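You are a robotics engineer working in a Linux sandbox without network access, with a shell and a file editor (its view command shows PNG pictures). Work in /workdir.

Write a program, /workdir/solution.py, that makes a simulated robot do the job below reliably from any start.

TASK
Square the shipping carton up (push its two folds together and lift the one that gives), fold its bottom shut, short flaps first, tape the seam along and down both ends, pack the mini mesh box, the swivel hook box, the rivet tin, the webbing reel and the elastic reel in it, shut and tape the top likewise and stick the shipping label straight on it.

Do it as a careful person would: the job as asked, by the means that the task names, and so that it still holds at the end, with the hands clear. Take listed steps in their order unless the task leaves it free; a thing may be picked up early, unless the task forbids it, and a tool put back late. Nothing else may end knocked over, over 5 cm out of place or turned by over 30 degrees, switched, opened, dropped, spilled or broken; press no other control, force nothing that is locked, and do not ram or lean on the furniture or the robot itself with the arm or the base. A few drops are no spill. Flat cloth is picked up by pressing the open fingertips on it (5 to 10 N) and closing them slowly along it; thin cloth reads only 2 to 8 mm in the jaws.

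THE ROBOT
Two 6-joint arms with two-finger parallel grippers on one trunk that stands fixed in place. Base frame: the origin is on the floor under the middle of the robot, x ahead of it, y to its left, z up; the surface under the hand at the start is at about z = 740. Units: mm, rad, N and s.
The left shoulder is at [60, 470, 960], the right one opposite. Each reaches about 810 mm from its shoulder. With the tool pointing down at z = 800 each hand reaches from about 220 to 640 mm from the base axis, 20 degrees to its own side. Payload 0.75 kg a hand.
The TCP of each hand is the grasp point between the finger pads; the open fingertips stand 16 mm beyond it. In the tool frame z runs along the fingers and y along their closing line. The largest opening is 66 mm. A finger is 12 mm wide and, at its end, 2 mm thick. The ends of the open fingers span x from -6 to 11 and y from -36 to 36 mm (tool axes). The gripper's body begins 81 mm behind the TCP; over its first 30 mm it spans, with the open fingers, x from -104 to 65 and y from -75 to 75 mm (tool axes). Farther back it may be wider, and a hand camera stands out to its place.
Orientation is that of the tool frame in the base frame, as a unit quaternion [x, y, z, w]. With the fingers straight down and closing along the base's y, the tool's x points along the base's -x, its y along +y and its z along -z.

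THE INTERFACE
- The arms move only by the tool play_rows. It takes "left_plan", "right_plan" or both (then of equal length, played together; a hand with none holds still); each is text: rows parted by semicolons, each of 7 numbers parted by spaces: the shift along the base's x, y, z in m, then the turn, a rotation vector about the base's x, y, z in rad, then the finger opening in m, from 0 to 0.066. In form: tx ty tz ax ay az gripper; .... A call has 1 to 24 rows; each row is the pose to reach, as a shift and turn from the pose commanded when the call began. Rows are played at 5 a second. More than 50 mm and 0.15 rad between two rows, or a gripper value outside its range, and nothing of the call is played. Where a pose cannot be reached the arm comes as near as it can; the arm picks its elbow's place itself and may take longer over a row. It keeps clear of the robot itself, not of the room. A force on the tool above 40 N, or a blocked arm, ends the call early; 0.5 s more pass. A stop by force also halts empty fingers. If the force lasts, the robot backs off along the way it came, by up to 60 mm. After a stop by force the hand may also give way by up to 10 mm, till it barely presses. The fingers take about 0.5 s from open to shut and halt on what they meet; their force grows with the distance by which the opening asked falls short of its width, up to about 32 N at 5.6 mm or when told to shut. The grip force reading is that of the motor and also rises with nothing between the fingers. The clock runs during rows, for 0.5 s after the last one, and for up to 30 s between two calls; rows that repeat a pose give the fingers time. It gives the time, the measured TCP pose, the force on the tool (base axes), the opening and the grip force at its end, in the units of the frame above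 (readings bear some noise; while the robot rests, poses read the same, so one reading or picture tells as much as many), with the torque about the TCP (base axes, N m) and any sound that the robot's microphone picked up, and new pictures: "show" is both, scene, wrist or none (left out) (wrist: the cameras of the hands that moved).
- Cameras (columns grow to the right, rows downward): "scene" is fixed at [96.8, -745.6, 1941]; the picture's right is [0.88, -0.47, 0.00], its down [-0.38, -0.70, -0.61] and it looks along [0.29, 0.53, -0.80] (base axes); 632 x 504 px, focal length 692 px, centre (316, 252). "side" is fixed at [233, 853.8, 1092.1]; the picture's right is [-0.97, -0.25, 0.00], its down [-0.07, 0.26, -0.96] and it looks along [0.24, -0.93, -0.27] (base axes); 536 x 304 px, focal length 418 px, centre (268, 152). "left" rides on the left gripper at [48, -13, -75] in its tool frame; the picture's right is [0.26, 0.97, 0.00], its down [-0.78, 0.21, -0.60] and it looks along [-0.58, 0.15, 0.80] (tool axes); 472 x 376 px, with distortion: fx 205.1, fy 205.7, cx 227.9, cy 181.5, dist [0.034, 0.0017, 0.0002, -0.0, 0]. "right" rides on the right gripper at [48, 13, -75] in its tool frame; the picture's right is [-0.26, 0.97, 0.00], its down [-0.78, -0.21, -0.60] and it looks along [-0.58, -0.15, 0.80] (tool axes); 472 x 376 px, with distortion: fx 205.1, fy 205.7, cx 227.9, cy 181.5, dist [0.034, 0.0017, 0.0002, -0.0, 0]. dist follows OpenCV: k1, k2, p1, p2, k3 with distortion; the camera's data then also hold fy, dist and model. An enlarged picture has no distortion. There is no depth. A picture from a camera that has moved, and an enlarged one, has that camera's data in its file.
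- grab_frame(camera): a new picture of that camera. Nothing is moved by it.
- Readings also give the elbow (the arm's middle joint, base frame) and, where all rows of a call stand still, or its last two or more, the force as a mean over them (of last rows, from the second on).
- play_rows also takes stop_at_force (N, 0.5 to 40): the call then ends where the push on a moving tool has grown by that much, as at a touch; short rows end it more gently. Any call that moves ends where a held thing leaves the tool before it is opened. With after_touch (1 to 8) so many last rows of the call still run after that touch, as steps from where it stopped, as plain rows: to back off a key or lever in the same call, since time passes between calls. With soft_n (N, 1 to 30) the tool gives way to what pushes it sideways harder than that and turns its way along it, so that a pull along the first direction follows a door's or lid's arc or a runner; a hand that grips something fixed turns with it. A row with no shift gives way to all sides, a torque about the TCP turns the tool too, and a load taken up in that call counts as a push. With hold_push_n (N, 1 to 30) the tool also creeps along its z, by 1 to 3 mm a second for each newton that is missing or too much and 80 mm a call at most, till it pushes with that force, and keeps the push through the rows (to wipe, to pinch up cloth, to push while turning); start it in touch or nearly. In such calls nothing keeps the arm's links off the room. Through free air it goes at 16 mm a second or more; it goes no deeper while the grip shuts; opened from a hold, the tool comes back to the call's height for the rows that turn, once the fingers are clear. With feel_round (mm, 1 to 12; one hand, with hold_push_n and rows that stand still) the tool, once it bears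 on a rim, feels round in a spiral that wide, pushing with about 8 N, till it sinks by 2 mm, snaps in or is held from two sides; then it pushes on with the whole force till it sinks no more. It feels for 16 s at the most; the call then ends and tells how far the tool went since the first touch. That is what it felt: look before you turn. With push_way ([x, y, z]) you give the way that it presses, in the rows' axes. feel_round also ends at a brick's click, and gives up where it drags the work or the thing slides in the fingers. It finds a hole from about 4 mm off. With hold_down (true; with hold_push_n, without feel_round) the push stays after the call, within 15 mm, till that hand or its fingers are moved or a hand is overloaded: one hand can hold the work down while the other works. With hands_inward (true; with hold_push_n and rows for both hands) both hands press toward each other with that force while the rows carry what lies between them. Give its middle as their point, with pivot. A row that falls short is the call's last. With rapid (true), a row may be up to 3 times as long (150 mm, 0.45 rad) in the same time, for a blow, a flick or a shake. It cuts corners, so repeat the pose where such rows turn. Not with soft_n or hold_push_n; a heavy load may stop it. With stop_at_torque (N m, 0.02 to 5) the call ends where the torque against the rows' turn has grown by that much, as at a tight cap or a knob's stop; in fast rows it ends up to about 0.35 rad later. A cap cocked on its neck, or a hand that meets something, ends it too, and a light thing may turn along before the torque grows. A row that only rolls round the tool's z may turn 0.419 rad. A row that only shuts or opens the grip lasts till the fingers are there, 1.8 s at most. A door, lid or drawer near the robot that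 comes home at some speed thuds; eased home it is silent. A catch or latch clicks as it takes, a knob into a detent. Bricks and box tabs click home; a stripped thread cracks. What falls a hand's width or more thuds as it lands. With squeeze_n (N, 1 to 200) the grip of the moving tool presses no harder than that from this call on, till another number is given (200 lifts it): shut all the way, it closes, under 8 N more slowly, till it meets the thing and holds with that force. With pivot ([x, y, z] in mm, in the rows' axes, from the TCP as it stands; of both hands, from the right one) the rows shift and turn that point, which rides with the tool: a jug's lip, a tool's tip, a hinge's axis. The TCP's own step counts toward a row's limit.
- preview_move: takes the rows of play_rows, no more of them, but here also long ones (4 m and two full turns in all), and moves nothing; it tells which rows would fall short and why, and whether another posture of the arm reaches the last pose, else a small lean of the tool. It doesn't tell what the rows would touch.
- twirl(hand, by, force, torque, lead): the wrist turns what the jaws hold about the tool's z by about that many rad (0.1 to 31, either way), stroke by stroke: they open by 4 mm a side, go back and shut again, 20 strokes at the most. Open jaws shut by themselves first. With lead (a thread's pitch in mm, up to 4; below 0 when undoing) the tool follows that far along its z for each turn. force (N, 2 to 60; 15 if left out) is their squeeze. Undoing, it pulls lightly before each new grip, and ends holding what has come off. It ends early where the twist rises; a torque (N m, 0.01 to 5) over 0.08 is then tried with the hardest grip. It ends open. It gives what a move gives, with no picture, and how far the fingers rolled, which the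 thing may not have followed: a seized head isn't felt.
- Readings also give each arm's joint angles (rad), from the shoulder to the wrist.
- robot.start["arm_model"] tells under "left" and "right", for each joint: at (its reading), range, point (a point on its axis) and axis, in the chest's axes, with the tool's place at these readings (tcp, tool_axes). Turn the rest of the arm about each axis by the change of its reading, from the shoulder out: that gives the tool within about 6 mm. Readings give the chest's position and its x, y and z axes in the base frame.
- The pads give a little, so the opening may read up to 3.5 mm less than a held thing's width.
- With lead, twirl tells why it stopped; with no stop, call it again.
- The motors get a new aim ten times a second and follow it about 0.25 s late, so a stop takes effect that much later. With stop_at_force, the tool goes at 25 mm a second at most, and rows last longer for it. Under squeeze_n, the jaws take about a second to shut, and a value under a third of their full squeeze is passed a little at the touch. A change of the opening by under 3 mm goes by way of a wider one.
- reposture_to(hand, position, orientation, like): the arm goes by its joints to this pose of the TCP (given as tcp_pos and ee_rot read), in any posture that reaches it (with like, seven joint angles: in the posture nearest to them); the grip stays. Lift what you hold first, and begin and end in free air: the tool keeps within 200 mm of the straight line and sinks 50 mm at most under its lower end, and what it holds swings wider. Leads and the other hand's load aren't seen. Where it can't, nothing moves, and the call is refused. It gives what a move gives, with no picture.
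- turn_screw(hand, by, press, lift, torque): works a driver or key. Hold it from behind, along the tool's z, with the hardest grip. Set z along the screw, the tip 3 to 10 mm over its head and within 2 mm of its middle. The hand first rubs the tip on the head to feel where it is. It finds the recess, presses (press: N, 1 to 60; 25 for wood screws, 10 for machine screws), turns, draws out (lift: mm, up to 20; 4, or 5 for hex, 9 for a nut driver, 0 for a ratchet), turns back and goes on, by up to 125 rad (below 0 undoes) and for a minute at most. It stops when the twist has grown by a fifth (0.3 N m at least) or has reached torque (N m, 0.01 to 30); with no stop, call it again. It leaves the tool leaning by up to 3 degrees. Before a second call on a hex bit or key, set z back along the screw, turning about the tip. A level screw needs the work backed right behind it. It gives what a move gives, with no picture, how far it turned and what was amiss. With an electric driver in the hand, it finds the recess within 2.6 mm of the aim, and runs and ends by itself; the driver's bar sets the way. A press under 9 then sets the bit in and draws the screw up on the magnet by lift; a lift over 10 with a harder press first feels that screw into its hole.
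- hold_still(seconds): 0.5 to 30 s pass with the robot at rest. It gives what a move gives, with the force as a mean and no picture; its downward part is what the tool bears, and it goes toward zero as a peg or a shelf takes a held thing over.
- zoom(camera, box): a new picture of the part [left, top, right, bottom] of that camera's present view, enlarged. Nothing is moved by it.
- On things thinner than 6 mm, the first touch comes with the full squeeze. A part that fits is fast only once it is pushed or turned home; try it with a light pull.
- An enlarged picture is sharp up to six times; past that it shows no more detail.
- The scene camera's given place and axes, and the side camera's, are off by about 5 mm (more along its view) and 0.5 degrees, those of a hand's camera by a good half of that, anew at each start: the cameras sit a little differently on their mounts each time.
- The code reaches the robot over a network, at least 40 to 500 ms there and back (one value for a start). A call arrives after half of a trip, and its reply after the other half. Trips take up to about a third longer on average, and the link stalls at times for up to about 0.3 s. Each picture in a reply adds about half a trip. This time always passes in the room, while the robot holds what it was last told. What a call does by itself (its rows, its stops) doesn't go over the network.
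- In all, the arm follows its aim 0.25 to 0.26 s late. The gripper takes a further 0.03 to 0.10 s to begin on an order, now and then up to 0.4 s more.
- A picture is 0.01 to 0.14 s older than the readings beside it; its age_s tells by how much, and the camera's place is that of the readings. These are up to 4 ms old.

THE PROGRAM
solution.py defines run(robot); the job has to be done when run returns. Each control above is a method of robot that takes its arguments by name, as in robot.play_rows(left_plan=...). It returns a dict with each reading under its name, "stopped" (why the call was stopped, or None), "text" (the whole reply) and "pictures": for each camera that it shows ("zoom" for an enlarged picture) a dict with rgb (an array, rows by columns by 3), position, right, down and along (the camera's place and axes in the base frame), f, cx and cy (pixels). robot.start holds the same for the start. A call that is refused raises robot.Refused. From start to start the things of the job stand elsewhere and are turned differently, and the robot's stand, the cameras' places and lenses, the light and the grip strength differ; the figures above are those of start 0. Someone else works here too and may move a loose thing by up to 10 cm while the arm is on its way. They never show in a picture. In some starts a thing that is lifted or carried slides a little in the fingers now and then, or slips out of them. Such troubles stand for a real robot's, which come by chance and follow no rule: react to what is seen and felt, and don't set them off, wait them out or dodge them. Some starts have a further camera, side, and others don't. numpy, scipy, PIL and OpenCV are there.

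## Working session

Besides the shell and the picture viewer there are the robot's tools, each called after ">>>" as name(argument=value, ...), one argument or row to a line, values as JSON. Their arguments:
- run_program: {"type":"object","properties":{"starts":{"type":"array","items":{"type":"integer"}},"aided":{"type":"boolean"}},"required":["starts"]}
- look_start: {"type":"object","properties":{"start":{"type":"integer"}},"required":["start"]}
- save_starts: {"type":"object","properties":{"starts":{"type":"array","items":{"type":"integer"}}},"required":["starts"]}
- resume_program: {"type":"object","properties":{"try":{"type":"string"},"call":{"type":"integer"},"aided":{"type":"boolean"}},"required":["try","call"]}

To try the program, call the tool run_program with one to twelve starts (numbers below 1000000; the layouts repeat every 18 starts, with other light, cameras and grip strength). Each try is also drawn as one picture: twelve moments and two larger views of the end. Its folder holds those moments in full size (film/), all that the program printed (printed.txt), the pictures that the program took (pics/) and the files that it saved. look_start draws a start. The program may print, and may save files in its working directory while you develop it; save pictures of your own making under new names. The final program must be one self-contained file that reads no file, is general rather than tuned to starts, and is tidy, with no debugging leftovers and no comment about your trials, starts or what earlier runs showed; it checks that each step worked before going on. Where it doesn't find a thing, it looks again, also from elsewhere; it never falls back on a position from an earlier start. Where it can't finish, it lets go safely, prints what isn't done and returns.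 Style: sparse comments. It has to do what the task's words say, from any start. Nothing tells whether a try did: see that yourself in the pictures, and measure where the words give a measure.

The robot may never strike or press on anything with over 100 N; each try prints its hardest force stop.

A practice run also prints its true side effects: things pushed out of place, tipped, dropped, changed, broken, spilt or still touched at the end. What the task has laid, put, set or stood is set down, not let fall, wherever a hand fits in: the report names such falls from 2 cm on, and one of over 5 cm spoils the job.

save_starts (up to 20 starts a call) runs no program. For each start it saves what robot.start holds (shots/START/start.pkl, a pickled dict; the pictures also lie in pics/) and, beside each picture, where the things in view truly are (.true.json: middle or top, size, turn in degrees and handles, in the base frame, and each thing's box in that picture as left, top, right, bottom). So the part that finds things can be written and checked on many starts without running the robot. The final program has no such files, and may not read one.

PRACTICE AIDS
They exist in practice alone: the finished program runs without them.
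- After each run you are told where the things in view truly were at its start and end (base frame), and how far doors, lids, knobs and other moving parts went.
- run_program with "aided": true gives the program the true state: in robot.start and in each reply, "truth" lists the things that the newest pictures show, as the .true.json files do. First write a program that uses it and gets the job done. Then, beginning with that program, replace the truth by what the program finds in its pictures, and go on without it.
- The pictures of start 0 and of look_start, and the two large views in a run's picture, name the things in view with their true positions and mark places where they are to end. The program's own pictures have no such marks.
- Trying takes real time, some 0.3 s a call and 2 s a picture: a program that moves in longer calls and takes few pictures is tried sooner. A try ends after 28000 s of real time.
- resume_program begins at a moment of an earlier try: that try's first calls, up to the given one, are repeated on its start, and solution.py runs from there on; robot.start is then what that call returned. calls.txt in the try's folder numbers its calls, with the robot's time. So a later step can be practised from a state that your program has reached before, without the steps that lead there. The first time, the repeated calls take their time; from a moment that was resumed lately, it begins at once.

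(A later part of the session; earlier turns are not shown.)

```bash
cd /workdir; cat src/f_carton.py
```

```text
# ---------------------------------------------------------------- the job

BOTTOM_UP, UPRIGHT = flat(362, -20, rad(-30), 924), flat(362, 0, rad(-33), 841)
# width, height, depth of the grip, tilt of the hand, and the place in the carton: along, across, floor
PACKING = {'swivel hook box': (48, 26, 18, 8, -26, -10, 748), 'rivet tin': (52, 24, 17, 8, 26, -10, 748),
           'mini mesh box': (52, 36, 22, 4, 0, 0, 744), 'webbing reel': (56, 30, 20, 8, 0, -31, 780),
           'elastic reel': (52, 42, 20, 0, 0, 31, 780)}
FLAPS = ('left', 'near', 'right', 'far')


def together(rows):
    """Turns a list of moves into one move along all of them."""
    return {key: [row[key] for row in rows] for key in rows[0]}


def corner(h, tilt, u, z):
    """The hand leaning outward, with the inner corner of its fingertips at u, z."""
    R = frame(lean(tilt, 90 - 90 * SIDE[h]), SIDE[h] * Y)
    return tips([u, 0, z] + 5 * R[:, 0], R)


def poke(K, h, x, z, y):
    """The shut hand at its short flap, x inward of the crease, leaning clear of the long flaps."""
    return K @ tips([-SIDE[h] * (122 - x), y, z], Rx(rad(20)) @ frame(lean(8, 90 - 90 * SIDE[h]), -X))


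def on_wall(h, M, gap, shear, tilt, azimuth, turn):
    """The hand on its long wall at M; the left one turns the carton about the right one's fingertips."""
    closing = np.cross(Y, lean(48, azimuth)) if h == 'left' else Rz(rad(azimuth)) @ Y
    R = Ry(-rad(turn) * (h == 'left')) @ frame(lean(tilt, azimuth), closing)
    return M @ touch(SIDE[h] * (Rz(-shear) @ Y * 87 + (2 + gap) * Y), SIDE[h] * Y, R[:, 2], R[:, 1])


def on_flap(K, h, angle, r, u, opening=0):
    """The hand outside its long flap, r from the crease; open fingers straddle the flap."""
    normal = Rx(SIDE[h] * rad(angle)) @ Y * SIDE[h]
    p = [u, SIDE[h] * (87 - r * np.sin(rad(angle))) - opening / 2, 4 + r * np.cos(rad(angle))] + 2 * normal
    return K @ (touch(p, normal, lean(33, 0), Y) if h == 'left' else touch(p, normal, lean(42, 127), X))


def beside(K, z):
    """The left hand on the far flap, out of the tape gun's lane."""
    return K @ touch([10, 58, z], Z, lean(38, -80), Rz(rad(-80)) @ Y)


def handle(angle, x=-194):
    """The hand on the gun's handle, leaning toward the roller."""
    return pose([x, 33.5, 2], frame(lean(angle, 0), -Y))


def grip_angle(H):
    return deg(np.arctan2(H[0, 2], -H[2, 2]))


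def slewed(G):
    """The gun's pose, and the same turned a little about its handle."""
    return [G @ HANDLE @ pose(R=Rz(rad(a))) @ inv(HANDLE) for a in (0, -4, 4, -8, 8, -12, 12, -15, 15)]


def tipped(G, pitch, roll, lift=0):
    """The gun that lay at G, tipped up over the end of its roller."""
    R = G[:3, :3] @ Ry(rad(pitch)) @ Rx(rad(roll))
    return pose(apply(G, -29 * Z) + Z * (12 * norm(R[:2, 2]) + lift) + 29 * R[:, 2], R)


def gun_at(K, u, z, slant):
    """The gun on the seam's lane with its roller at u, z."""
    return K @ pose([u, 0, z], Ry(np.pi / 2 - rad(slant)) @ Rx(np.pi / 2))


def airway(G, K, side):
    """The gun's way from its roller's end to the far end of the carton, turning one way round or the other."""
    end = gun_at(K, 230, BOTTOM_UP[2, 3] - K[2, 3], 10)
    way = [tipped(G, 52, 10 * side), tipped(G, 62, 30 * side, 5), shift(tipped(G, 68, 60 * side, 70), -50 * X)]
    if side < 0:
        way += [pose(blend(shift(way[2], [-40, 0, 40]), end, t)[:3, 3], Rz(turn) @ end[:3, :3]) for t, turn in ((.3, -1.8), (.7, -.9))]
    return way + [end]


def within_reach(p, azimuth, tilt):
    """The left hand over p, tilted toward its camera's azimuth, and rolled as far as the arm's reach needs."""
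    R = Rz(azimuth) @ frame(lean(tilt, 180), -Y)
    way = np.sign((shoulder('left') - p) @ R[:, 1])
    options = [tips(p, R @ Rx(way * rad(roll))) for roll in range(0, 40, 2)]
    return min(options, key=lambda T: max(stretch('left', T), 560))


def loose_item(name):
    return [30, 30, 1.5, 0, 0, 10 * ('box' in name)]


def pinch(skew):
    """The hand on the label, from the point that it pinches."""
    return tips([0, 0, 0], frame(lean(50, 0), -lean(140, 0)) @ Ry(rad(skew)))


class Job(Finder):
    def steps(self):
        return [('finding the things', self.survey), ('making room', self.make_room), ('squaring the carton', self.square),
                ('standing it on end', self.stand), ('folding the short bottom flaps', self.fold_short),
                ('folding the long bottom flaps', self.crack_long), ('taping the bottom', self.seal),
                ('turning the carton over', self.turn_over), ('spreading the long top flaps', self.spread_long),
                ('packing', self.pack), ('folding the short top flaps', self.fold_short),
                ('folding the long top flaps', self.gather_long), ('taping the top', self.seal),
                ('labelling', self.label), ('putting the tray back', self.return_tray)]

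    def survey(self):
        for h in SIDE:
            self.sight_fingers(h, self.robot.start['pictures'][h])
        self.obstacles['unseen'] = pose([500, 0, 0]), [400, 900, 835]
        self.swing('right', self.viewpoint('right', np.array([480, -350, 770]), 10, 70, 440))
        self.discover('kit', 'left', flat(530, 350, 0), 230, 180,
                      [('left', how) for how in ((-75, 50, 300, 40), (60, 50, 300, 0), (-10, 80, 280, -60))])
        self.discover('gun', 'right', flat(550, -420, 0, 769), 200, 60,
                      [('right', how) for how in ((75, 55, 300, -40), (-55, 55, 300, 0), (10, 85, 280, 60))])
        self.discover('label', 'right', flat(660, -370, 0, 815), 160, 60, [('right', (10, 50, 260, 0))])
        self.discover('flat carton', 'left', flat(410, 40, rad(-95)), 170, 40,
                      [('left', (-80, 55, 380, 0)), ('right', (80, 55, 380, 0)), ('right', (50, 65, 400, -50))])
        for camera in self.fixed:
            self.locate('flat carton', [self.view(camera)], 20, 3)
        del self.obstacles['unseen']
        self.home = dict(tray=self.place('kit'))

    def make_room(self):
        """Draws the tray within reach and out of the way, and the flat carton between the hands."""
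        fold = max(apply(self.place('gun'), [-107, 58, 0])[1] + 122, -215)
        corners, items = lattice([-110, -135, 0], [110, 135, 0], 300), np.array([[*p, 0] for p in KIT.values()])

        def fits(T, spare):
            return (apply(T, corners)[:, 1].min() > fold + 440 + spare
                    and norm((apply(T, items) - shoulder('left'))[:, :2], axis=1).max() < 570 - 2 * spare)

        for _ in range(4):
            if fits(self.place('kit'), 0):
                break
            goals = [shift(self.place('kit'), d) for d in sorted(lattice([-300, 0, 0], [0, 250, 0], 10), key=norm)]
            self.slide('kit', next(T for T in goals if fits(T, 20)))
        self.drag_carton(flat(385, fold + 290, -np.pi / 2))

    def rim_grip(self, T, goal):
        """The grip on the tray's rim from which it follows best."""
        way = unit(goal[:3, 3] - T[:3, 3]) @ T[:3, :3]
        grips = [(normal * reach + np.cross(Z, normal) * t, normal) for axis, reach, half in ((X, 108, 105), (Y, 133, 80))
                 for normal in (axis, -axis) for t in np.linspace(-half, half, 9)]
        others = [box for name, box in self.obstacles.items() if 'carton' in name]
        for p, normal in sorted(grips, key=lambda g: abs(np.cross(g[0], way)[2]) + 70 * (g[0] @ way < 0)):
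            if any(clearance(apply(M, [p + Z * 3]), box) < 18 for M in (T, goal) for box in others):
                continue
            options = [tips(p + Z * 3, frame(-Z - .36 * normal, s * normal)) for s in (1, -1)]
            G = max(options, key=lambda G: comfort('left', [up(T @ G, 70), T @ G, goal @ G]))
            path = [up(T @ G, 70), T @ G, goal @ G]
            if comfort('left', path) > .12 and max(stretch('left', M) for M in path) < 570 and all(
                    clearance(apply(M, PALM), box) > 10 for M in path for name, box in self.obstacles.items()):
                return G
        raise Failed('the tray cannot be gripped')

    def slide(self, name, goal):
        def paths(T):
            G = self.rim_grip(T, goal)
            return dict(left=[up(T @ G, 70), T @ G, goal @ G])

        above, start, end = self.approach(name, paths)['left']
        self.go('left', above, 18)
        z = self.feel(dict(left=start))['left'] + 2
        self.go('left', up(start, z), step=6, press=SIDE)
        self.go('left', grip=0, hold=5, squeeze_n=14, press=SIDE)
        self.go('left', up(end, z), step=10, turn=.03, press=SIDE)
        self.go('left', self.tcp('left'), press=SIDE)
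        self.go('left', grip=16, hold=2, squeeze_n=200, press=SIDE)
        self.go('left', back(self.tcp('left'), 70))
        self.expect(name, goal, LOOSE)
        self.seek(name, 'left', span=200, turn=45)

    def drag_carton(self, goal):
        def paths(C):
            stops = [up(C, 110)] + [blend(C, goal, t) for t in (0, .33, .67, 1)] + [up(goal, 110)]
            return {h: easiest(h, [[M @ touch([u, 0, 12], Z, lean(tilt, 90 - 60 * SIDE[h]), SIDE[h] * Y) for M in stops]
                                   for tilt in (10, 20, 0, 30)]) for h, u in (('left', -60), ('right', 230))}

        for _ in range(3):
            if close(self.place('flat carton'), goal, 12, .06):
                return
            ways, down = self.approach('flat carton', paths), dict(fl=-4 * Z, fr=-4 * Z, hold_push_n=4, push_way=[0, 0, -1])
            self.move(**{h: up(way[1], 5) for h, way in ways.items()}, gl=0, gr=0, step=25)
            self.move(hold=6, **down)
            self.move(**{h: [up(T, (self.tcp(h) - way[1])[2, 3]) for T in way[2:5]] for h, way in ways.items()}, step=10, **down)
            self.move(**{h: up(self.tcp(h), 110) for h in SIDE}, fl=0, fr=0)
            self.move(gl=66, gr=66, hold=1)
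            self.expect('flat carton', goal, LOOSE)
            if not self.find('flat carton', [self.view(h) for h in SIDE]):
                self.seek('flat carton', 'right')

    def square(self):
        for height in (6.3, 4.5, 8, 6.3, 3, 9.5):
            if self.open_up(height):
                break
        else:
            raise Failed('the carton does not open')
        self.seek('tube', 'right', [(20, 40, 400, 0), *LOOKS], span=50, turn=15)

    def open_up(self, height):
        """Pushes the folds together, the right fingertips this far off the table, and lifts the right fold over the left."""
        def resting(h, tilt, u, z=0):
            return corner(h, tilt, u, 10 * np.sin(rad(tilt)) + z)

        ways = self.approach('flat carton', lambda C: {h: [up(C @ resting(h, tilt, u), 90), C @ resting(h, tilt, u)]
                                                       for h, tilt, u in (('left', 20, -130), ('right', 18, 300))})
        C = self.place('flat carton')
        end, u = flat(380, -55, -np.pi / 2), C[:3, 0]
        self.move(**{h: up(way[1], 50) for h, way in ways.items()}, gl=0, gr=0)
        table = self.feel({h: way[1] for h, way in ways.items()})

        def stop(C, tilt, z=0):
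            return up(C @ resting('left', tilt, -130, z), table['left'])

        def pusher(u, z=0):
            return up(C @ resting('right', 18, u, height + z), table['right'])

        def ridge(C, angle, tilt):
            return up(C @ corner('right', tilt, 110 + 170 * np.cos(rad(angle)), 4 + 168 * np.sin(rad(angle))), table['right'])

        def pinched(C, angle, tilt, z=0):
            across = C[:3, :3] @ unit([240 + 170 * np.cos(rad(angle)), 0, 168 * np.sin(rad(angle))])
            return dict(left=stop(C, tilt, z), right=ridge(C, angle, 18 + .2 * angle),
                        fl=8.5 * across if z else 8.5 * C[:3, 0] - 4 * Z, fr=-8.5 * across)

        self.move(left=stop(C, 20), right=pusher(300), fl=-4 * Z, step=6)
        self.settle(right=pusher(300), tol=.8)
        self.move(right=pusher(274), step=6, press=SIDE)
        self.move(right=pusher(280), fl=16 * u - 6 * Z, fr=-16 * u)
        self.move(right=pusher(276, 35), fl=11 * u - 6 * Z, fr=-11 * u, step=6)
        self.move(**together([pinched(C, 30, 24), pinched(C, 45, 28)]), step=12)
        span = apply(self.tcp('right'), TIP) - apply(self.tcp('left'), TIP)
        if not 345 < norm(span) < 403:
            self.move(right=[pusher(285, 40), pusher(290)], fl=4 * u - 4 * Z, fr=-4 * u, step=12)
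            self.move(left=stop(C, 20, 3), right=pusher(305), fl=0, fr=0, step=10, press=SIDE)
            self.move(**{h: way[0] for h, way in ways.items()})
            return False
        self.move(**together([pinched(blend(C, end, t), 45, 28, 3) for t in (0, .33, .67, 1)] + [pinched(end, 45, 30)]), step=15)
        self.move(**together([pinched(end, 60, 38), pinched(end, 75, 45), pinched(end, 88, 48)]), step=12)

        def bearing(slant, force):
            return end[:3, :3] @ lean(slant, 180) * force

        self.move(left=stop(end, 48, 3), right=ridge(end, 92, 30), fl=0, fr=bearing(25, 13), press=SIDE)
        self.move(left=[shift(stop(end, 48, 20), 40 * Y), shift(stop(end, 20, 150), 170 * Y)])
        self.move(right=[ridge(end, angle, 20) for angle in (105, 125, 146)], fr=[bearing(20, 10), bearing(10, 7), bearing(0, 6)],
                  step=12)
        self.wait(10)
        self.move(right=[ridge(end, angle, 20) for angle in (130, 115, 100)] + [end @ corner('right', 20, 130, 210)],
                  fr=[bearing(10, 4), bearing(15, 3), bearing(15, 1), 0 * Z], step=15)
        self.move(right=end @ corner('right', 20, 190, 250))
        del self.obstacles['flat carton']
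        self.expect('tube', shift(end, 10 * Y), LOOSE + [8], [np.pi / 2])
        self.mind('tube')
        return True

    def wait(self, seconds):
        self.last = self.robot.hold_still(seconds=seconds)

    def stand(self):
        """Takes the carton by its end walls, turns its bottom up and sets it on the bench."""
        C, angle = self.place('tube'), self.belief['tube'][6]
        first = C @ pose([104 / np.tan(angle), 0, 108])
        upright, last = C @ pose([0, 21, 150]), BOTTOM_UP @ pose([0, 21, -46])

        def holding(M, turn, gap=0):
            out = (122 + min(gap, 16)) * X
            poses = dict(left=M @ pose(R=Rx(rad(90 - turn))) @ touch(-out, -X, lean(75 - turn / 6, 0), Y),
                         right=M @ touch(out, X, lean(60, 180 - 35 * (heading(M) - heading(C))), Y))
            return {h: back(T, max(gap - 16, 0)) for h, T in poses.items()}

        path = []
        for turn in range(0, 91, 15):
            M = blend(first, upright, turn / 90)
            M[2, 3] = TABLE + 136 * np.sin(rad(turn)) + 108 * np.cos(rad(turn)) + 15
            path.append(holding(M, turn))
        path += [holding(blend(up(upright, 10), up(last, 22), t), 90) for t in (.25, .5, .75, 1)] + [holding(up(last, 13), 90)]
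        for h in SIDE:
            self.swing(h, holding(up(first, 90), 0, 45)[h], [holding(first, 0, 22)[h]] + [row[h] for row in path])
        self.move(**holding(first, 0, 22), gl=66, gr=0)
        self.settle(**holding(first, 0, 22))
        self.move(**holding(first, 0, 4), step=10)
        self.clasp([holding(first, 0)], hold=6)
        self.clasp(path, step=20, piece=5)
        self.move(**holding(up(last, 2), 90, 16), fl=0, fr=0, step=5)
        self.move(**holding(up(last, 50), 90, 70))
        del self.obstacles['tube']
        self.bench = BOTTOM_UP
        self.expect('carton', self.bench, LOOSE + [8] * 6, np.zeros(6))
        self.mind('carton')
        self.see_carton()

    def clasp(self, rows, force=5, **options):
        """Moves both hands while they press toward each other."""
        inward = [force * unit(apply(row['right'], TIP) - apply(row['left'], TIP)) for row in rows]
        self.move(**together(rows), fl=inward, fr=[-f for f in inward], hold_push_n=force, hands_inward=True, **options)

    def see_carton(self, hands=SIDE, **flaps):
        """Finds the carton's pose and gives it with the flaps' angles (degrees); flaps: those that moved, and whereto."""
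        sweeps = [(6, rad(np.arange(-30, 31, 2)))]
        for flap, angle in flaps.items():
            self.belief.x[self.belief.at['carton'][7 + FLAPS.index(flap)]] = rad(angle)
            sweeps.append((7 + FLAPS.index(flap), rad(np.arange(-60, 98, 3))))
        self.mind('carton')
        views = [self.look(h, self.place('carton')[:3, 3], -60 * SIDE[h], 55, 340, 0) for h in hands]
        least = .5 if min(self.belief['carton'][[8, 10]]) > 1.2 else .72
        if not self.find('carton', views, 40, 12, least=least, sweeps=sweeps):
            self.seek_carton(views, least, sweeps)
        return self.place('carton'), dict(zip(FLAPS, deg(self.belief['carton'][7:])))

    def seek_carton(self, views, least, sweeps):
        """Searches more widely, also for a carton that has gone askew, and looks from further places."""
        index, middle = self.belief.at['carton'][6], self.place('carton')[:3, 3]
        for lenience, how in zip((1, .95, .87, .8), LOOKS):
            for shear in (0, 25, -25, 12, -12):
                self.belief.x[index] = rad(shear)
                if self.find('carton', views, 110, 45, least=least * lenience, sweeps=sweeps):
                    return
            views = [self.look('right', middle, *how)]
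        raise Failed('the carton is not to be seen')

    def fold_short(self):
        """Bends both short flaps far in, so that they stay level when let go."""
        flaps = self.centre_carton()[1]
        for _ in range(4):
            for h in ('right', 'left'):
                if flaps[h] < 15:
                    self.crack_short(self.place('carton'), h)
            K = self.place('carton')
            ways = {h: [poke(K, h, *p) for p in ((-20, 70, 8), (25, 62, 10), (46, 30, 22), (42, 0, 32), (31, -49, 32))] for h in SIDE}
            for h, way in ways.items():
                self.swing(h, way[0], way[1:], 0)
            self.settle(**{h: way[0] for h, way in ways.items()})
            self.move(**ways, step=10, press=SIDE)
            self.wait(10)
            self.move(**{h: [poke(K, h, 42, z, 32) for z in (0, 30)] for h in SIDE}, step=6)
            self.move(**{h: [poke(K, h, 30, 55, 24), poke(K, h, -35, 65, 8)] for h in SIDE}, step=30)
            self.see_carton(left=84, right=84)
            flaps = self.centre_carton()[1]
            if min(flaps['left'], flaps['right']) > 79:
                return
        raise Failed('the short flaps do not stay down')

    def crack_short(self, K, h):
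        """Breaks a short flap's crease while the other hand backs the opposite wall."""
        other, u = OTHER[h], SIDE[h] * K[:3, 0]

        def backing(gap, z=-16):
            return poke(K, other, -10 - gap, z, 10) if h == 'left' else K @ touch([-124 - gap, 0, z], -X, lean(33, 0), Y)

        fold = [poke(K, h, x, z, 8) for x, z in ((-40, 65), (-25, 60), (-6, 60), (20, 55), (44, 42), (56, 16))]
        self.swing(other, backing(30, 50), [backing(0)], 60 * (h == 'right'))
        self.swing(h, fold[0], fold[1:], 0)
        self.move(**{h: fold[1], other: backing(20)})
        self.settle(**{h: fold[1], other: backing(20)})
        self.move(**{h: fold[2], other: backing(0)}, step=10, press=SIDE)
        self.move(**{h: fold[3:5], 'f' + h[0]: [5 * u, 6 * u], 'f' + other[0]: -4 * u}, step=8, press=SIDE)
        self.move(**{h: fold[5]}, fl=0, fr=0, step=10, press=SIDE)
        self.move(**{h: fold[4::-2], other: [backing(20), backing(30, 50)]}, step=20)

    def crack_long(self):
        """Breaks the creases of the long flaps in turn, each against the other hand."""
        K = self.place('carton')
        v = K[:3, 1]

        def near(*angles, r=70):
            return [on_flap(K, 'right', angle, r, -20) for angle in angles]

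        def far(*angles, r=64):
            return [on_flap(K, 'left', angle, r, -20, 54) for angle in angles]

        def off(poses, gap):
            return shift(poses[0], gap * v)

        self.swing('right', off(near(0, r=110), -18), near(0, 55), 0)
        self.swing('left', off(far(0, r=126), 14), far(0, r=36) + far(50), 54)
        self.move(left=off(far(0, r=36), 14), right=off(near(0), -18))
        self.settle(left=off(far(0, r=36), 14), right=off(near(0), -18))
        self.move(left=far(0, r=36), right=near(0), step=8, press=SIDE)
        self.move(right=near(20), fl=-8 * v, step=8, press=SIDE)
        self.move(right=near(40, 55), fl=-3 * v, step=8, press=SIDE)
        self.move(right=near(40, 15) + [off(near(0, r=60), -15), off(near(0, r=-12), -15)] + near(0, r=-12), fl=0, step=15,
                  press=SIDE)
        self.move(left=[off(far(0, r=36), 8), off(far(0), 8)] + far(0), step=12, press=SIDE)
        self.move(left=far(20), fl=-7 * v, step=8, press=SIDE)
        self.move(left=far(40, 50), fl=-4 * v, step=8, press=SIDE)
        self.move(left=far(40, 10), fl=0, step=15, press=SIDE)
        self.move(left=far(10, r=125), right=[off(near(0, r=-12), -15), off(near(0, r=70), -30)])
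        self.check_long(20)

    def gather_long(self):
        """Pushes both spread flaps in at once, so that the carton stays in its place."""
        K, flaps = self.place('carton'), deg(self.belief['carton'][[8, 10]])
        arcs = {h: [on_flap(K, h, a, 64, 30) for a in np.linspace(angle, 65, 6)] for h, angle in zip(('right', 'left'), flaps)}
        aside = {h: shift(arc[0], 28 * SIDE[h] * K[:3, 1]) for h, arc in arcs.items()}
        for h in SIDE:
            self.swing(h, up(aside[h], 90), [aside[h]] + arcs[h], 0)
        self.move(**aside)
        self.settle(**aside)
        self.move(**arcs, step=10, press=SIDE)
        self.wait(3)
        self.move(**{h: arc[4:1:-1] + [up(arc[2], 60)] for h, arc in arcs.items()}, step=15)
        self.check_long(15)

    def check_long(self, expected):
        if min(self.see_carton(near=expected, far=expected)[1][flap] for flap in ('near', 'far')) < 3:
            raise Failed('a long flap has not folded')

    def shut_long(self):
        """Folds the long flaps down and leaves the left hand on both."""
        K, flaps = self.centre_carton()
        near, far = min(flaps['near'], 70), min(flaps['far'], 70)
        right = [on_flap(K, 'right', a, 62, 30) for a in np.linspace(near - 15, 90, 6)]
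        left = [on_flap(K, 'left', a, 63, -20, 54) for a in np.linspace(far - 12, 90, 6)]
        backing = [on_flap(K, 'left', 0, r, -20, 66) for r in (115, 14)] if far < 40 else [up(left[0], 60)] * 2
        ready = dict(left=shift(backing[1], 7 * K[:3, 1]), right=right[0])
        self.swing('left', backing[0], backing + left + [beside(K, 35), beside(K, 5)], 66)
        self.swing('right', back(right[0], 60), right, 0)
        self.move(left=shift(backing[0], 7 * K[:3, 1]))
        self.move(**ready, step=25)
        self.settle(**ready)
        self.move(left=backing[1], press=SIDE)
        self.move(right=right[1:], step=10, press=SIDE)
        self.move(fr=-5 * Z)
        self.move(left=[ready['left'], shift(left[0], 5 * K[:3, 1])], gl=54, step=15)
        self.move(left=left[1:], step=10, press=SIDE)
        self.move(fl=-7 * Z)
        self.move(right=back(right[-1], 100), fr=0)
        K, flaps = self.see_carton(['right'], near=90, far=90)
        if min(flaps['near'], flaps['far']) < 68:
            raise Failed('the long flaps do not shut')
        return K

    def carry_carton(self, stops, attitudes):
        """Pinches the long walls and takes the carton to the bench through these stops (turn, height)."""
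        K, shear, last = self.place('carton'), self.belief['carton'][6], len(stops) - 1
        plan = [(0, 50, 40), (0, 0, 20), (0, 0, 3), *((i, 0, 0) for i in range(last + 1)), (last, 0, 25), (last, 100, 45)]

        def holding(h, azimuth, tilts, i, z, gap):
            (turn, height), t = stops[i], np.clip((i - 1) / (last - 2), 0, 1)
            M = blend(K, self.bench, t)
            tilt = np.interp(turn, np.linspace(0, 180, len(tilts)), tilts)
            return on_wall(h, up(M, height + z - M[2, 3]), gap, shear * (1 - t), tilt, azimuth, turn)

        ways = {h: easiest(h, [[holding(h, a, tilts, *p) for p in plan] for a, *tilts in attitudes[h]]) for h in SIDE}
        rows = [dict(zip(ways, poses)) for poses in zip(*ways.values())]
        for h, way in ways.items():
            self.swing(h, way[0], way[1:], 66 * (h == 'left'))
        self.move(**rows[1])
        self.settle(**rows[1])
        self.move(**rows[2], step=10)
        self.clasp(rows[3:4], hold=6)
        self.clasp(rows[4:-3], step=25, turn=.14)
        self.clasp(rows[-3:-2], step=5)
        self.move(**rows[-2], fl=0, fr=0, step=8)
        self.move(**rows[-1])

    def true_up(self):
        """Pinches both long flaps, draws the open carton to the bench and bends it square."""
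        K, (shear, _, near, _, far, _) = self.place('carton'), self.belief['carton'][6:]
        over = -rad(42) if shear > .24 else -.4 * shear
        plan = [(K, shear, 0, 65), (K, shear, 0), *((blend(K, self.bench, t), shear * (1 - t), 5) for t in (0, .5, 1)),
                *((self.bench, over * t, 5) for t in (.35, .7, 1, .7, .35, 0)), (self.bench, 0, 0), (self.bench, 0, 0, 65)]

        def pinching(h, tilt, M, shear, z, gap=0):
            crease = pose(SIDE[h] * (Rz(-shear) @ Y * 87 - 60 * X) + 4 * Z, Rx(far if h == 'left' else -near))
            return up(M @ crease @ tips((62 + gap) * Z, frame(lean(tilt, 90 - 90 * SIDE[h]), SIDE[h] * Y)), z)

        ways = {h: easiest(h, [[pinching(h, tilt, *p) for p in plan] for tilt in (20, 10, 30, 0)]) for h in SIDE}
        rows = [dict(zip(ways, poses)) for poses in zip(*ways.values())]
        for h, way in ways.items():
            self.swing(h, way[0], way[1:], 50)
        self.settle(**rows[0])
        self.move(**rows[1], step=15)
        self.settle(**rows[1])
        self.move(gl=0, gr=0, hold=4, press=SIDE)
        self.move(**together(rows[2:8]), step=10, turn=.06, press=SIDE)
        self.wait(9 if shear > .24 else 1)
        self.move(**together(rows[8:-1]), step=10, hold=3, press=SIDE)
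        self.move(gl=40, gr=40, hold=3)
        self.move(**rows[-1], step=20)

    def centre_carton(self):
        """Puts the carton back on the bench where it has strayed; gives what see_carton gives."""
        for slack in (1, 1.2, 1.3):
            K, (shear, *flaps) = self.place('carton'), self.belief['carton'][6:]
            if max(np.divide([*apart(K, self.bench), abs(shear)], [24, .13, .13])) < slack:
                break
            if max(flaps[1], flaps[3]) < .15:
                self.true_up()
            elif abs(shear) < .14:
                self.carry_carton([(0, K[2, 3] - 55 + lift) for lift in (0, 10, 10, 10, 10, 7)],
                                  dict(left=[(-60, 48), (-90, 48), (-115, 48)], right=[(112, 38), (125, 55), (100, 45), (110, 60)]))
            else:
                break
            self.expect('carton', self.bench, LOOSE + [8] * 6, [0, *flaps])
            self.see_carton()
        return self.place('carton'), dict(zip(FLAPS, deg(self.belief['carton'][7:])))

    def turn_over(self):
        self.centre_carton()
        self.bench = UPRIGHT
        self.carry_carton([(0, 854), (0, 875), (15, 890), *((turn, 925) for turn in range(30, 151, 15)), (165, 875), (180, 850),
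                           (180, 822), (180, 813)], dict(left=[(-90, 60, 70, 125)], right=[(125, 55), (110, 60), (112, 38)]))
        self.expect('carton', self.bench, LOOSE + [8] * 6, [0, 0, 0, 0, 0, np.pi / 2])
        self.see_carton()

    def spread_long(self):
        """Bends the long flaps outward to let the hand in."""
        K = self.centre_carton()[0]
        v = K[:3, 1]

        def inside(h, angle, r=70, gap=0):
            normal = Rx(-SIDE[h] * rad(angle)) @ Y * -SIDE[h]
            p = [0, SIDE[h] * (87 + r * np.sin(rad(angle))), 4 + r * np.cos(rad(angle))] + (2 + gap) * normal
            return K @ touch(p, normal, lean(20 * (h == 'left'), 0), SIDE[h] * Y)

        def bend(h):
            out, own, other = SIDE[h] * v, 'f' + h[0], 'f' + OTHER[h][0]
            self.go(h, inside(h, 0, 70, 14), step=15)
            self.move(**{h: inside(h, 0), other: -3 * Z}, step=6, press=SIDE)
            self.move(**{h: [inside(h, 10), inside(h, 20)], own: 6 * out, other: -5 * out - 4 * Z}, step=6, press=SIDE)
            self.move(**{h: [inside(h, a) for a in (40, 60, 80)], own: [f * out - 2 * Z for f in (2, 1, 0)],
                         other: -2 * out - 4 * Z}, step=8, press=SIDE)
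            self.wait(5)
            self.move(**{h: [inside(h, 60), inside(h, 45)]}, fl=0, fr=0, step=10, press=SIDE)

        self.swing('right', inside('right', 0, 120, -4), [inside('right', 0), inside('right', 80)])
        self.move(right=inside('right', 0, 100, -4), gr=60)
        self.settle(right=inside('right', 0, 100, -4))
        self.move(right=inside('right', 0, 15, -4), step=15)
        self.move(gr=0, hold=4, press=SIDE)
        self.swing('left', inside('left', 0, 110), [inside('left', 0), inside('left', 80)])
        self.move(left=inside('left', 0, 100, 14), gl=0)
        self.settle(left=inside('left', 0, 100, 14))
        bend('left')
        self.move(gr=60, hold=3)
        self.move(right=inside('right', 0, 105, -4))
        self.move(left=[inside('left', *p) for p in ((45, 70, 12), (0, 10, 12), (0, -12, 12), (0, -12, 2))], step=12, press=SIDE)
        self.move(right=inside('right', 0, 105, 14), gr=0, hold=2)
        bend('right')
        self.move(left=[inside('left', 0, 0, 8), inside('left', 0, 120, -20)], right=up(self.goal['right'], 70))
        flaps = self.see_carton(near=-40, far=-40)[1]
        if max(flaps['near'], flaps['far']) > -25:
            raise Failed('a long flap stays in the way')
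```

```bash
cd /workdir; cat src/h_pack.py src/z_run.py
```

```text
    # ------------------------------------------------------------ packing

    def pack(self):
        T = self.place('kit')
        del self.obstacles['kit']
        self.expect('tray', T, LOOSE)
        self.mind('tray')
        for name, p in KIT.items():
            self.expect(name, T @ pose([*p, 4]), LOOSE)
            self.mind(name)
        self.park('right')
        for name in PACKING:
            self.transfer(name)
            self.stow(name)
        self.see_carton(near=-40, far=-40, left=0, right=0)

    def transfer(self, name):
        """Takes the thing into the carton; where it slips out on the way, picks it up again."""
        for _ in range(4):
            try:
                self.pick(name)
                return self.put(name)
            except Slipped:
                T = self.tcp('left')
                inside = clearance([T[:3, 3]], (self.place('carton'), [120, 85, 300])) < 0
                self.expect(name, flat(*T[:2, 3], heading(T), PACKING[name][6] if inside else 743), LOOSE)
                self.move(left=up(T, max(940 - T[2, 3], 0)), gl=66, squeeze_n=200)
                if inside:
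                    return self.see_packed(name, 90, 90)
                self.seek(name, 'left', turn=90 * ('box' in name), spread=loose_item(name))
        raise Failed('the %s keeps slipping out of the hand' % name)

    def pick(self, name):
        width, height, depth, tilt = PACKING[name][:4]
        others = [box for n, box in self.obstacles.items() if n in KIT and n != name]
        fingers = np.vstack([(FINGER + 33 * Y) * [1, s, 1] for s in (1, -1)])

        def paths(T):
            p = apply(T, [0, 0, height - depth])
            home = np.arctan2(*(shoulder('left') - p)[1::-1])
            turns = heading(T) + np.linspace(0, 2 * np.pi, 2 if 'box' in name else 16, endpoint=False)
            G = max([within_reach(p, turn, tilt) for turn in turns if np.cos(turn - home) > -.01],
                    key=lambda G: min([8] + [clearance(apply(G, fingers), box) for box in others]) + G[:2, 0] @ unit(shoulder('left') - p)[:2])
            return dict(left=[within_reach(p + 110 * Z, heading(G), tilt), G, within_reach(p + 190 * Z, heading(G), tilt)])

        def bias(places, expected=self.place(name)[:2, 3]):
            taken = sum(norm(places - T[:2, 3], axis=1) < 35 for T, half in others)
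            return .1 * (norm(places - expected, axis=1) < 15) - taken

        for _ in range(4):
            _, G, high = self.approach(name, paths, turn=90 * ('box' in name), bias=bias, spread=loose_item(name))['left']
            self.move(left=back(G, 45))
            self.settle(left=back(G, 45))
            self.move(left=G, step=15)
            self.settle(left=G)
            self.move(gl=0, hold=4, squeeze_n=20, press=SIDE)
            if abs(self.width('left') - width + 1) < 4:
                del self.obstacles[name]
                self.watch('left', name)
                self.picked = G
                self.carry('left', shape=apply(inv(G), self.shape(name).edges[:, 0] - height * Z))
                self.move(left=[back(G, 50), high])
                return
            self.move(gl=66, hold=3)
            self.move(left=back(G, 70))
        raise Failed('the %s cannot be gripped' % name)

    def reaching_in(self, u, v, z, tilt):
        K = self.place('carton')
        return within_reach(apply(K, [u, v, z - K[2, 3]]), heading(K) + np.pi / 2, tilt)

    def expect_packed(self, name, u, v):
        K = self.place('carton')
        self.expect(name, K @ flat(u, v, np.pi / 2, PACKING[name][6] - K[2, 3]), LOOSE)

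    def put(self, name):
        width, height, depth, tilt, u, v, floor = PACKING[name]
        low = floor + height - depth
        way = [self.reaching_in(x, v, z, tilt) for x, z in ((-5, 970), (-5, 935), (u / 2, 860), (u, low + 14))]
        self.swing('left', way[0], way[1:])
        self.move(left=way[1:], step=18)
        self.settle(left=way[-1])
        self.set_down(min(66, width + 12))
        self.move(left=back(self.goal['left'], depth + 14), step=12)
        self.expect_packed(name, u, v)

    def set_down(self, opening):
        self.move(fl=-2 * Z, hold=7, hold_push_n=2, push_way=[0, 0, -1])
        self.move(gl=opening, fl=0, hold=3, squeeze_n=200)
        self.carry('left')

    def stow(self, name):
        """Pushes the low things on to the carton's ends, and sees that the thing lies in its place."""
        width, height, depth, tilt, end, _, floor = PACKING[name]
        for _ in range(3):
            u, v = apply(inv(self.place('carton')), self.place(name)[:3, 3])[:2]
            side, v = np.sign(end), np.clip(v, -31, 31)
            if end:
                behind = np.clip(u - side * (width / 2 + 16), -36, 36)
                if self.tcp('left')[2, 3] > 900:
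                    self.move(left=self.reaching_in(0, v, 860, tilt), gl=0)
                self.move(left=self.reaching_in(behind, v, floor + height + 14, tilt), gl=0, hold=2)
                self.move(left=[self.reaching_in(x, v, floor + 10, tilt) for x in (behind, 20 * side)], step=10)
                self.move(gl=66, hold=3)
                self.move(left=self.reaching_in(10 * side, v, floor + 50, tilt), step=15)
                self.expect_packed(name, 83 * side, v)
            if self.tcp('left')[2, 3] < 900:
                self.move(left=[self.reaching_in(x, v, z, tilt) for x, z in ((0, 860), (-5, 960))])
            self.see_packed(name, 25, 20)
            if not end or side * apply(inv(self.place('carton')), self.place(name)[:3, 3])[0] > 62:
                return
        raise Failed('the %s does not go to its place in the carton' % name)

    def see_packed(self, name, span, turn):
        for v, tilt, wider in ((15, 3, 0), (31, 0, 15), (-10, 8, 50), (15, 3, 70)):
            self.move(left=self.reaching_in(-5, v, 960, tilt), gl=66, hold=1)
            if self.find(name, [self.view('left')], span + wider, turn * ('box' in name), loose_item(name)):
                del self.obstacles[name]
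                return
        raise Failed('the %s is not to be seen in the carton' % name)

    def return_tray(self):
        if apart(self.place('tray'), self.home['tray'])[0] < 15:
            return
        rim = oblong(220, 270, 6).mean(1)
        goal = next(T for T in (shift(self.home['tray'], y * Y) for y in range(0, 200, 5))
                    if clearance(apply(T, rim), self.obstacles['carton']) > 4)
        for _ in range(3):
            self.slide('tray', goal)
            if close(self.place('tray'), goal, 15, .2):
                return
        raise Failed('the tray is not back in its place')

    # ------------------------------------------------------------ labelling

    def label(self):
        K = self.place('carton')
        S, hang = K @ pose([-10, -42, 4], Rz(np.pi)), pose(R=Ry(rad(49)))

        def laying(angle, grasp, z=0):
            return S @ pose([57 - 106 * np.cos(rad(angle)), 0, 106 * np.sin(rad(angle)) + z]) @ grasp

        def way(grasp):
            return [laying(49, grasp, 40), laying(49, grasp), laying(4, grasp)]

        def pressing(x, z):
            return S @ touch([x, 0, z], Z, lean(30, 180), -Y)

        for _ in range(3):
            grasp = self.take_label(way)
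            self.carry('right', shape=apply(inv(grasp) @ hang, lattice([0, -38, 0], [100, 38, 0])))
            self.swing('right', way(grasp)[0], way(grasp)[1:])
            seat = self.see_label(self.tcp('right') @ inv(grasp) @ hang)
            if seat is not None:
                break
            self.carry('right')
        else:
            raise Failed('the label cannot be taken')
        grasp = hang @ inv(seat) @ inv(hang) @ grasp
        self.settle(right=laying(49, grasp, 15))
        self.move(right=[laying(angle, grasp) for angle in (49, 35, 20, 10, 4)], step=8)
        self.swing('left', pressing(20, 70), [pressing(20, 0)])
        self.move(left=pressing(20, 10), gl=44)
        self.move(fl=-6 * Z, hold=8, hold_push_n=5, push_way=[0, 0, -1], hold_down=True)
        self.move(right=laying(4, grasp, 4), gr=10, hold=3)
        free = shift(laying(4, grasp, 6), -30 * S[:3, 0])
        self.move(right=free, step=6)
        self.carry('right')
        self.move(right=[shift(free, 45 * Z - 60 * K[:3, 1]), shift(free, [-95, -200, 95])])
        for x in (-45, -15, 48):
            self.move(left=up(self.tcp('left'), 18), fl=0)
            self.move(left=[pressing(x, 22), pressing(x, 7)])
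            self.move(fl=-6 * Z, hold=6, hold_push_n=5, push_way=[0, 0, -1])
        self.move(left=up(self.tcp('left'), 90), fl=0)
        self.obstacles['feeder'] = self.obstacles['label']
        self.expect('label', S, LOOSE)
        self.seek('label', 'right', span=40)
        if not close(S, self.place('label'), 30, rad(8)):
            raise Failed('the label is not straight')

    def take_label(self, later):
        """Pinches the label's free end; gives how the hand holds it."""
        def path(skew):
            L = self.place('label')
            T = L @ pose([-41, 0, -3]) @ pinch(skew)
            return [up(back(T, 60), 80), back(T, 40), T] + [shift(T, x * L[:3, 0] + z * Z) for x, z in ((-5, 20), (10, 55), (20, 130))]

        def worth(skew):
            room = min(clearance(apply(T, PALM), self.obstacles['gun']) for T in path(skew))
            return min(comfort('right', path(skew)), comfort('right', later(pinch(skew))), .2) + min(room - 6, 0) / 50 - abs(skew) / 1000

        self.seek('label', 'right', [(10, 50, 260, 0), *LOOKS])
        skew = max(range(-45, 46, 5), key=worth)
        way = path(skew)
        self.swing('right', way[0], way[1:])
        self.move(right=way[1], gr=30)
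        self.settle(right=way[1])
        self.move(right=way[2], step=10)
        self.settle(right=way[2])
        self.move(gr=0, hold=5, press=SIDE)
        self.move(right=way[3:], step=8)
        return pinch(skew)

    def see_label(self, L):
        """How the label in the hand is shifted and turned from the pose L; None where the hand is empty."""
        for how in ((-50, 50, 260, 0), (-80, 45, 280, 0)):
            view = self.look('left', apply(L, 43 * X), *how)
            self.expect('held label', L, [0] * 6)
            if self.find('held label', [view], 0, spread=[5, 5, 3, 3, 3, 5], least=.55):
                D = inv(L) @ self.place('held label')
                return flat(*D[:2, 3], heading(D), 0)

    # ------------------------------------------------------------ ending

    def leave(self, h):
        """Sets down what the hand holds and takes it out of the way."""
        self.rest()
        name = self.holding.get(h, [None])[0]
        if name == 'tape gun':
            self.lay_gun(self.place('carton'))
        elif name in KIT:
            self.move(left=up(self.goal[h], max(970 - self.goal[h][2, 3], 0)))
            self.swing(h, up(self.picked, 110), [self.picked])
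            self.move(left=up(self.picked, 12), step=18)
            self.set_down(66)
        self.go(h, grip=66, hold=2, squeeze_n=200)
        self.go(h, up(back(self.goal[h], 30), 50 * (self.goal[h][2, 3] < 1000)), step=20)
        self.park(h)


def run(robot):
    job = Job(robot)
    steps = job.steps()
    try:
        while steps:
            steps[0][1]()
            del steps[0]
        print('The carton is packed, taped and labelled.')
    except Exception as trouble:
        print('Stopped: %s. Not done: %s.' % (trouble, ', '.join(what for what, _ in steps)))
    for h in SIDE:
            job.leave(h)
```

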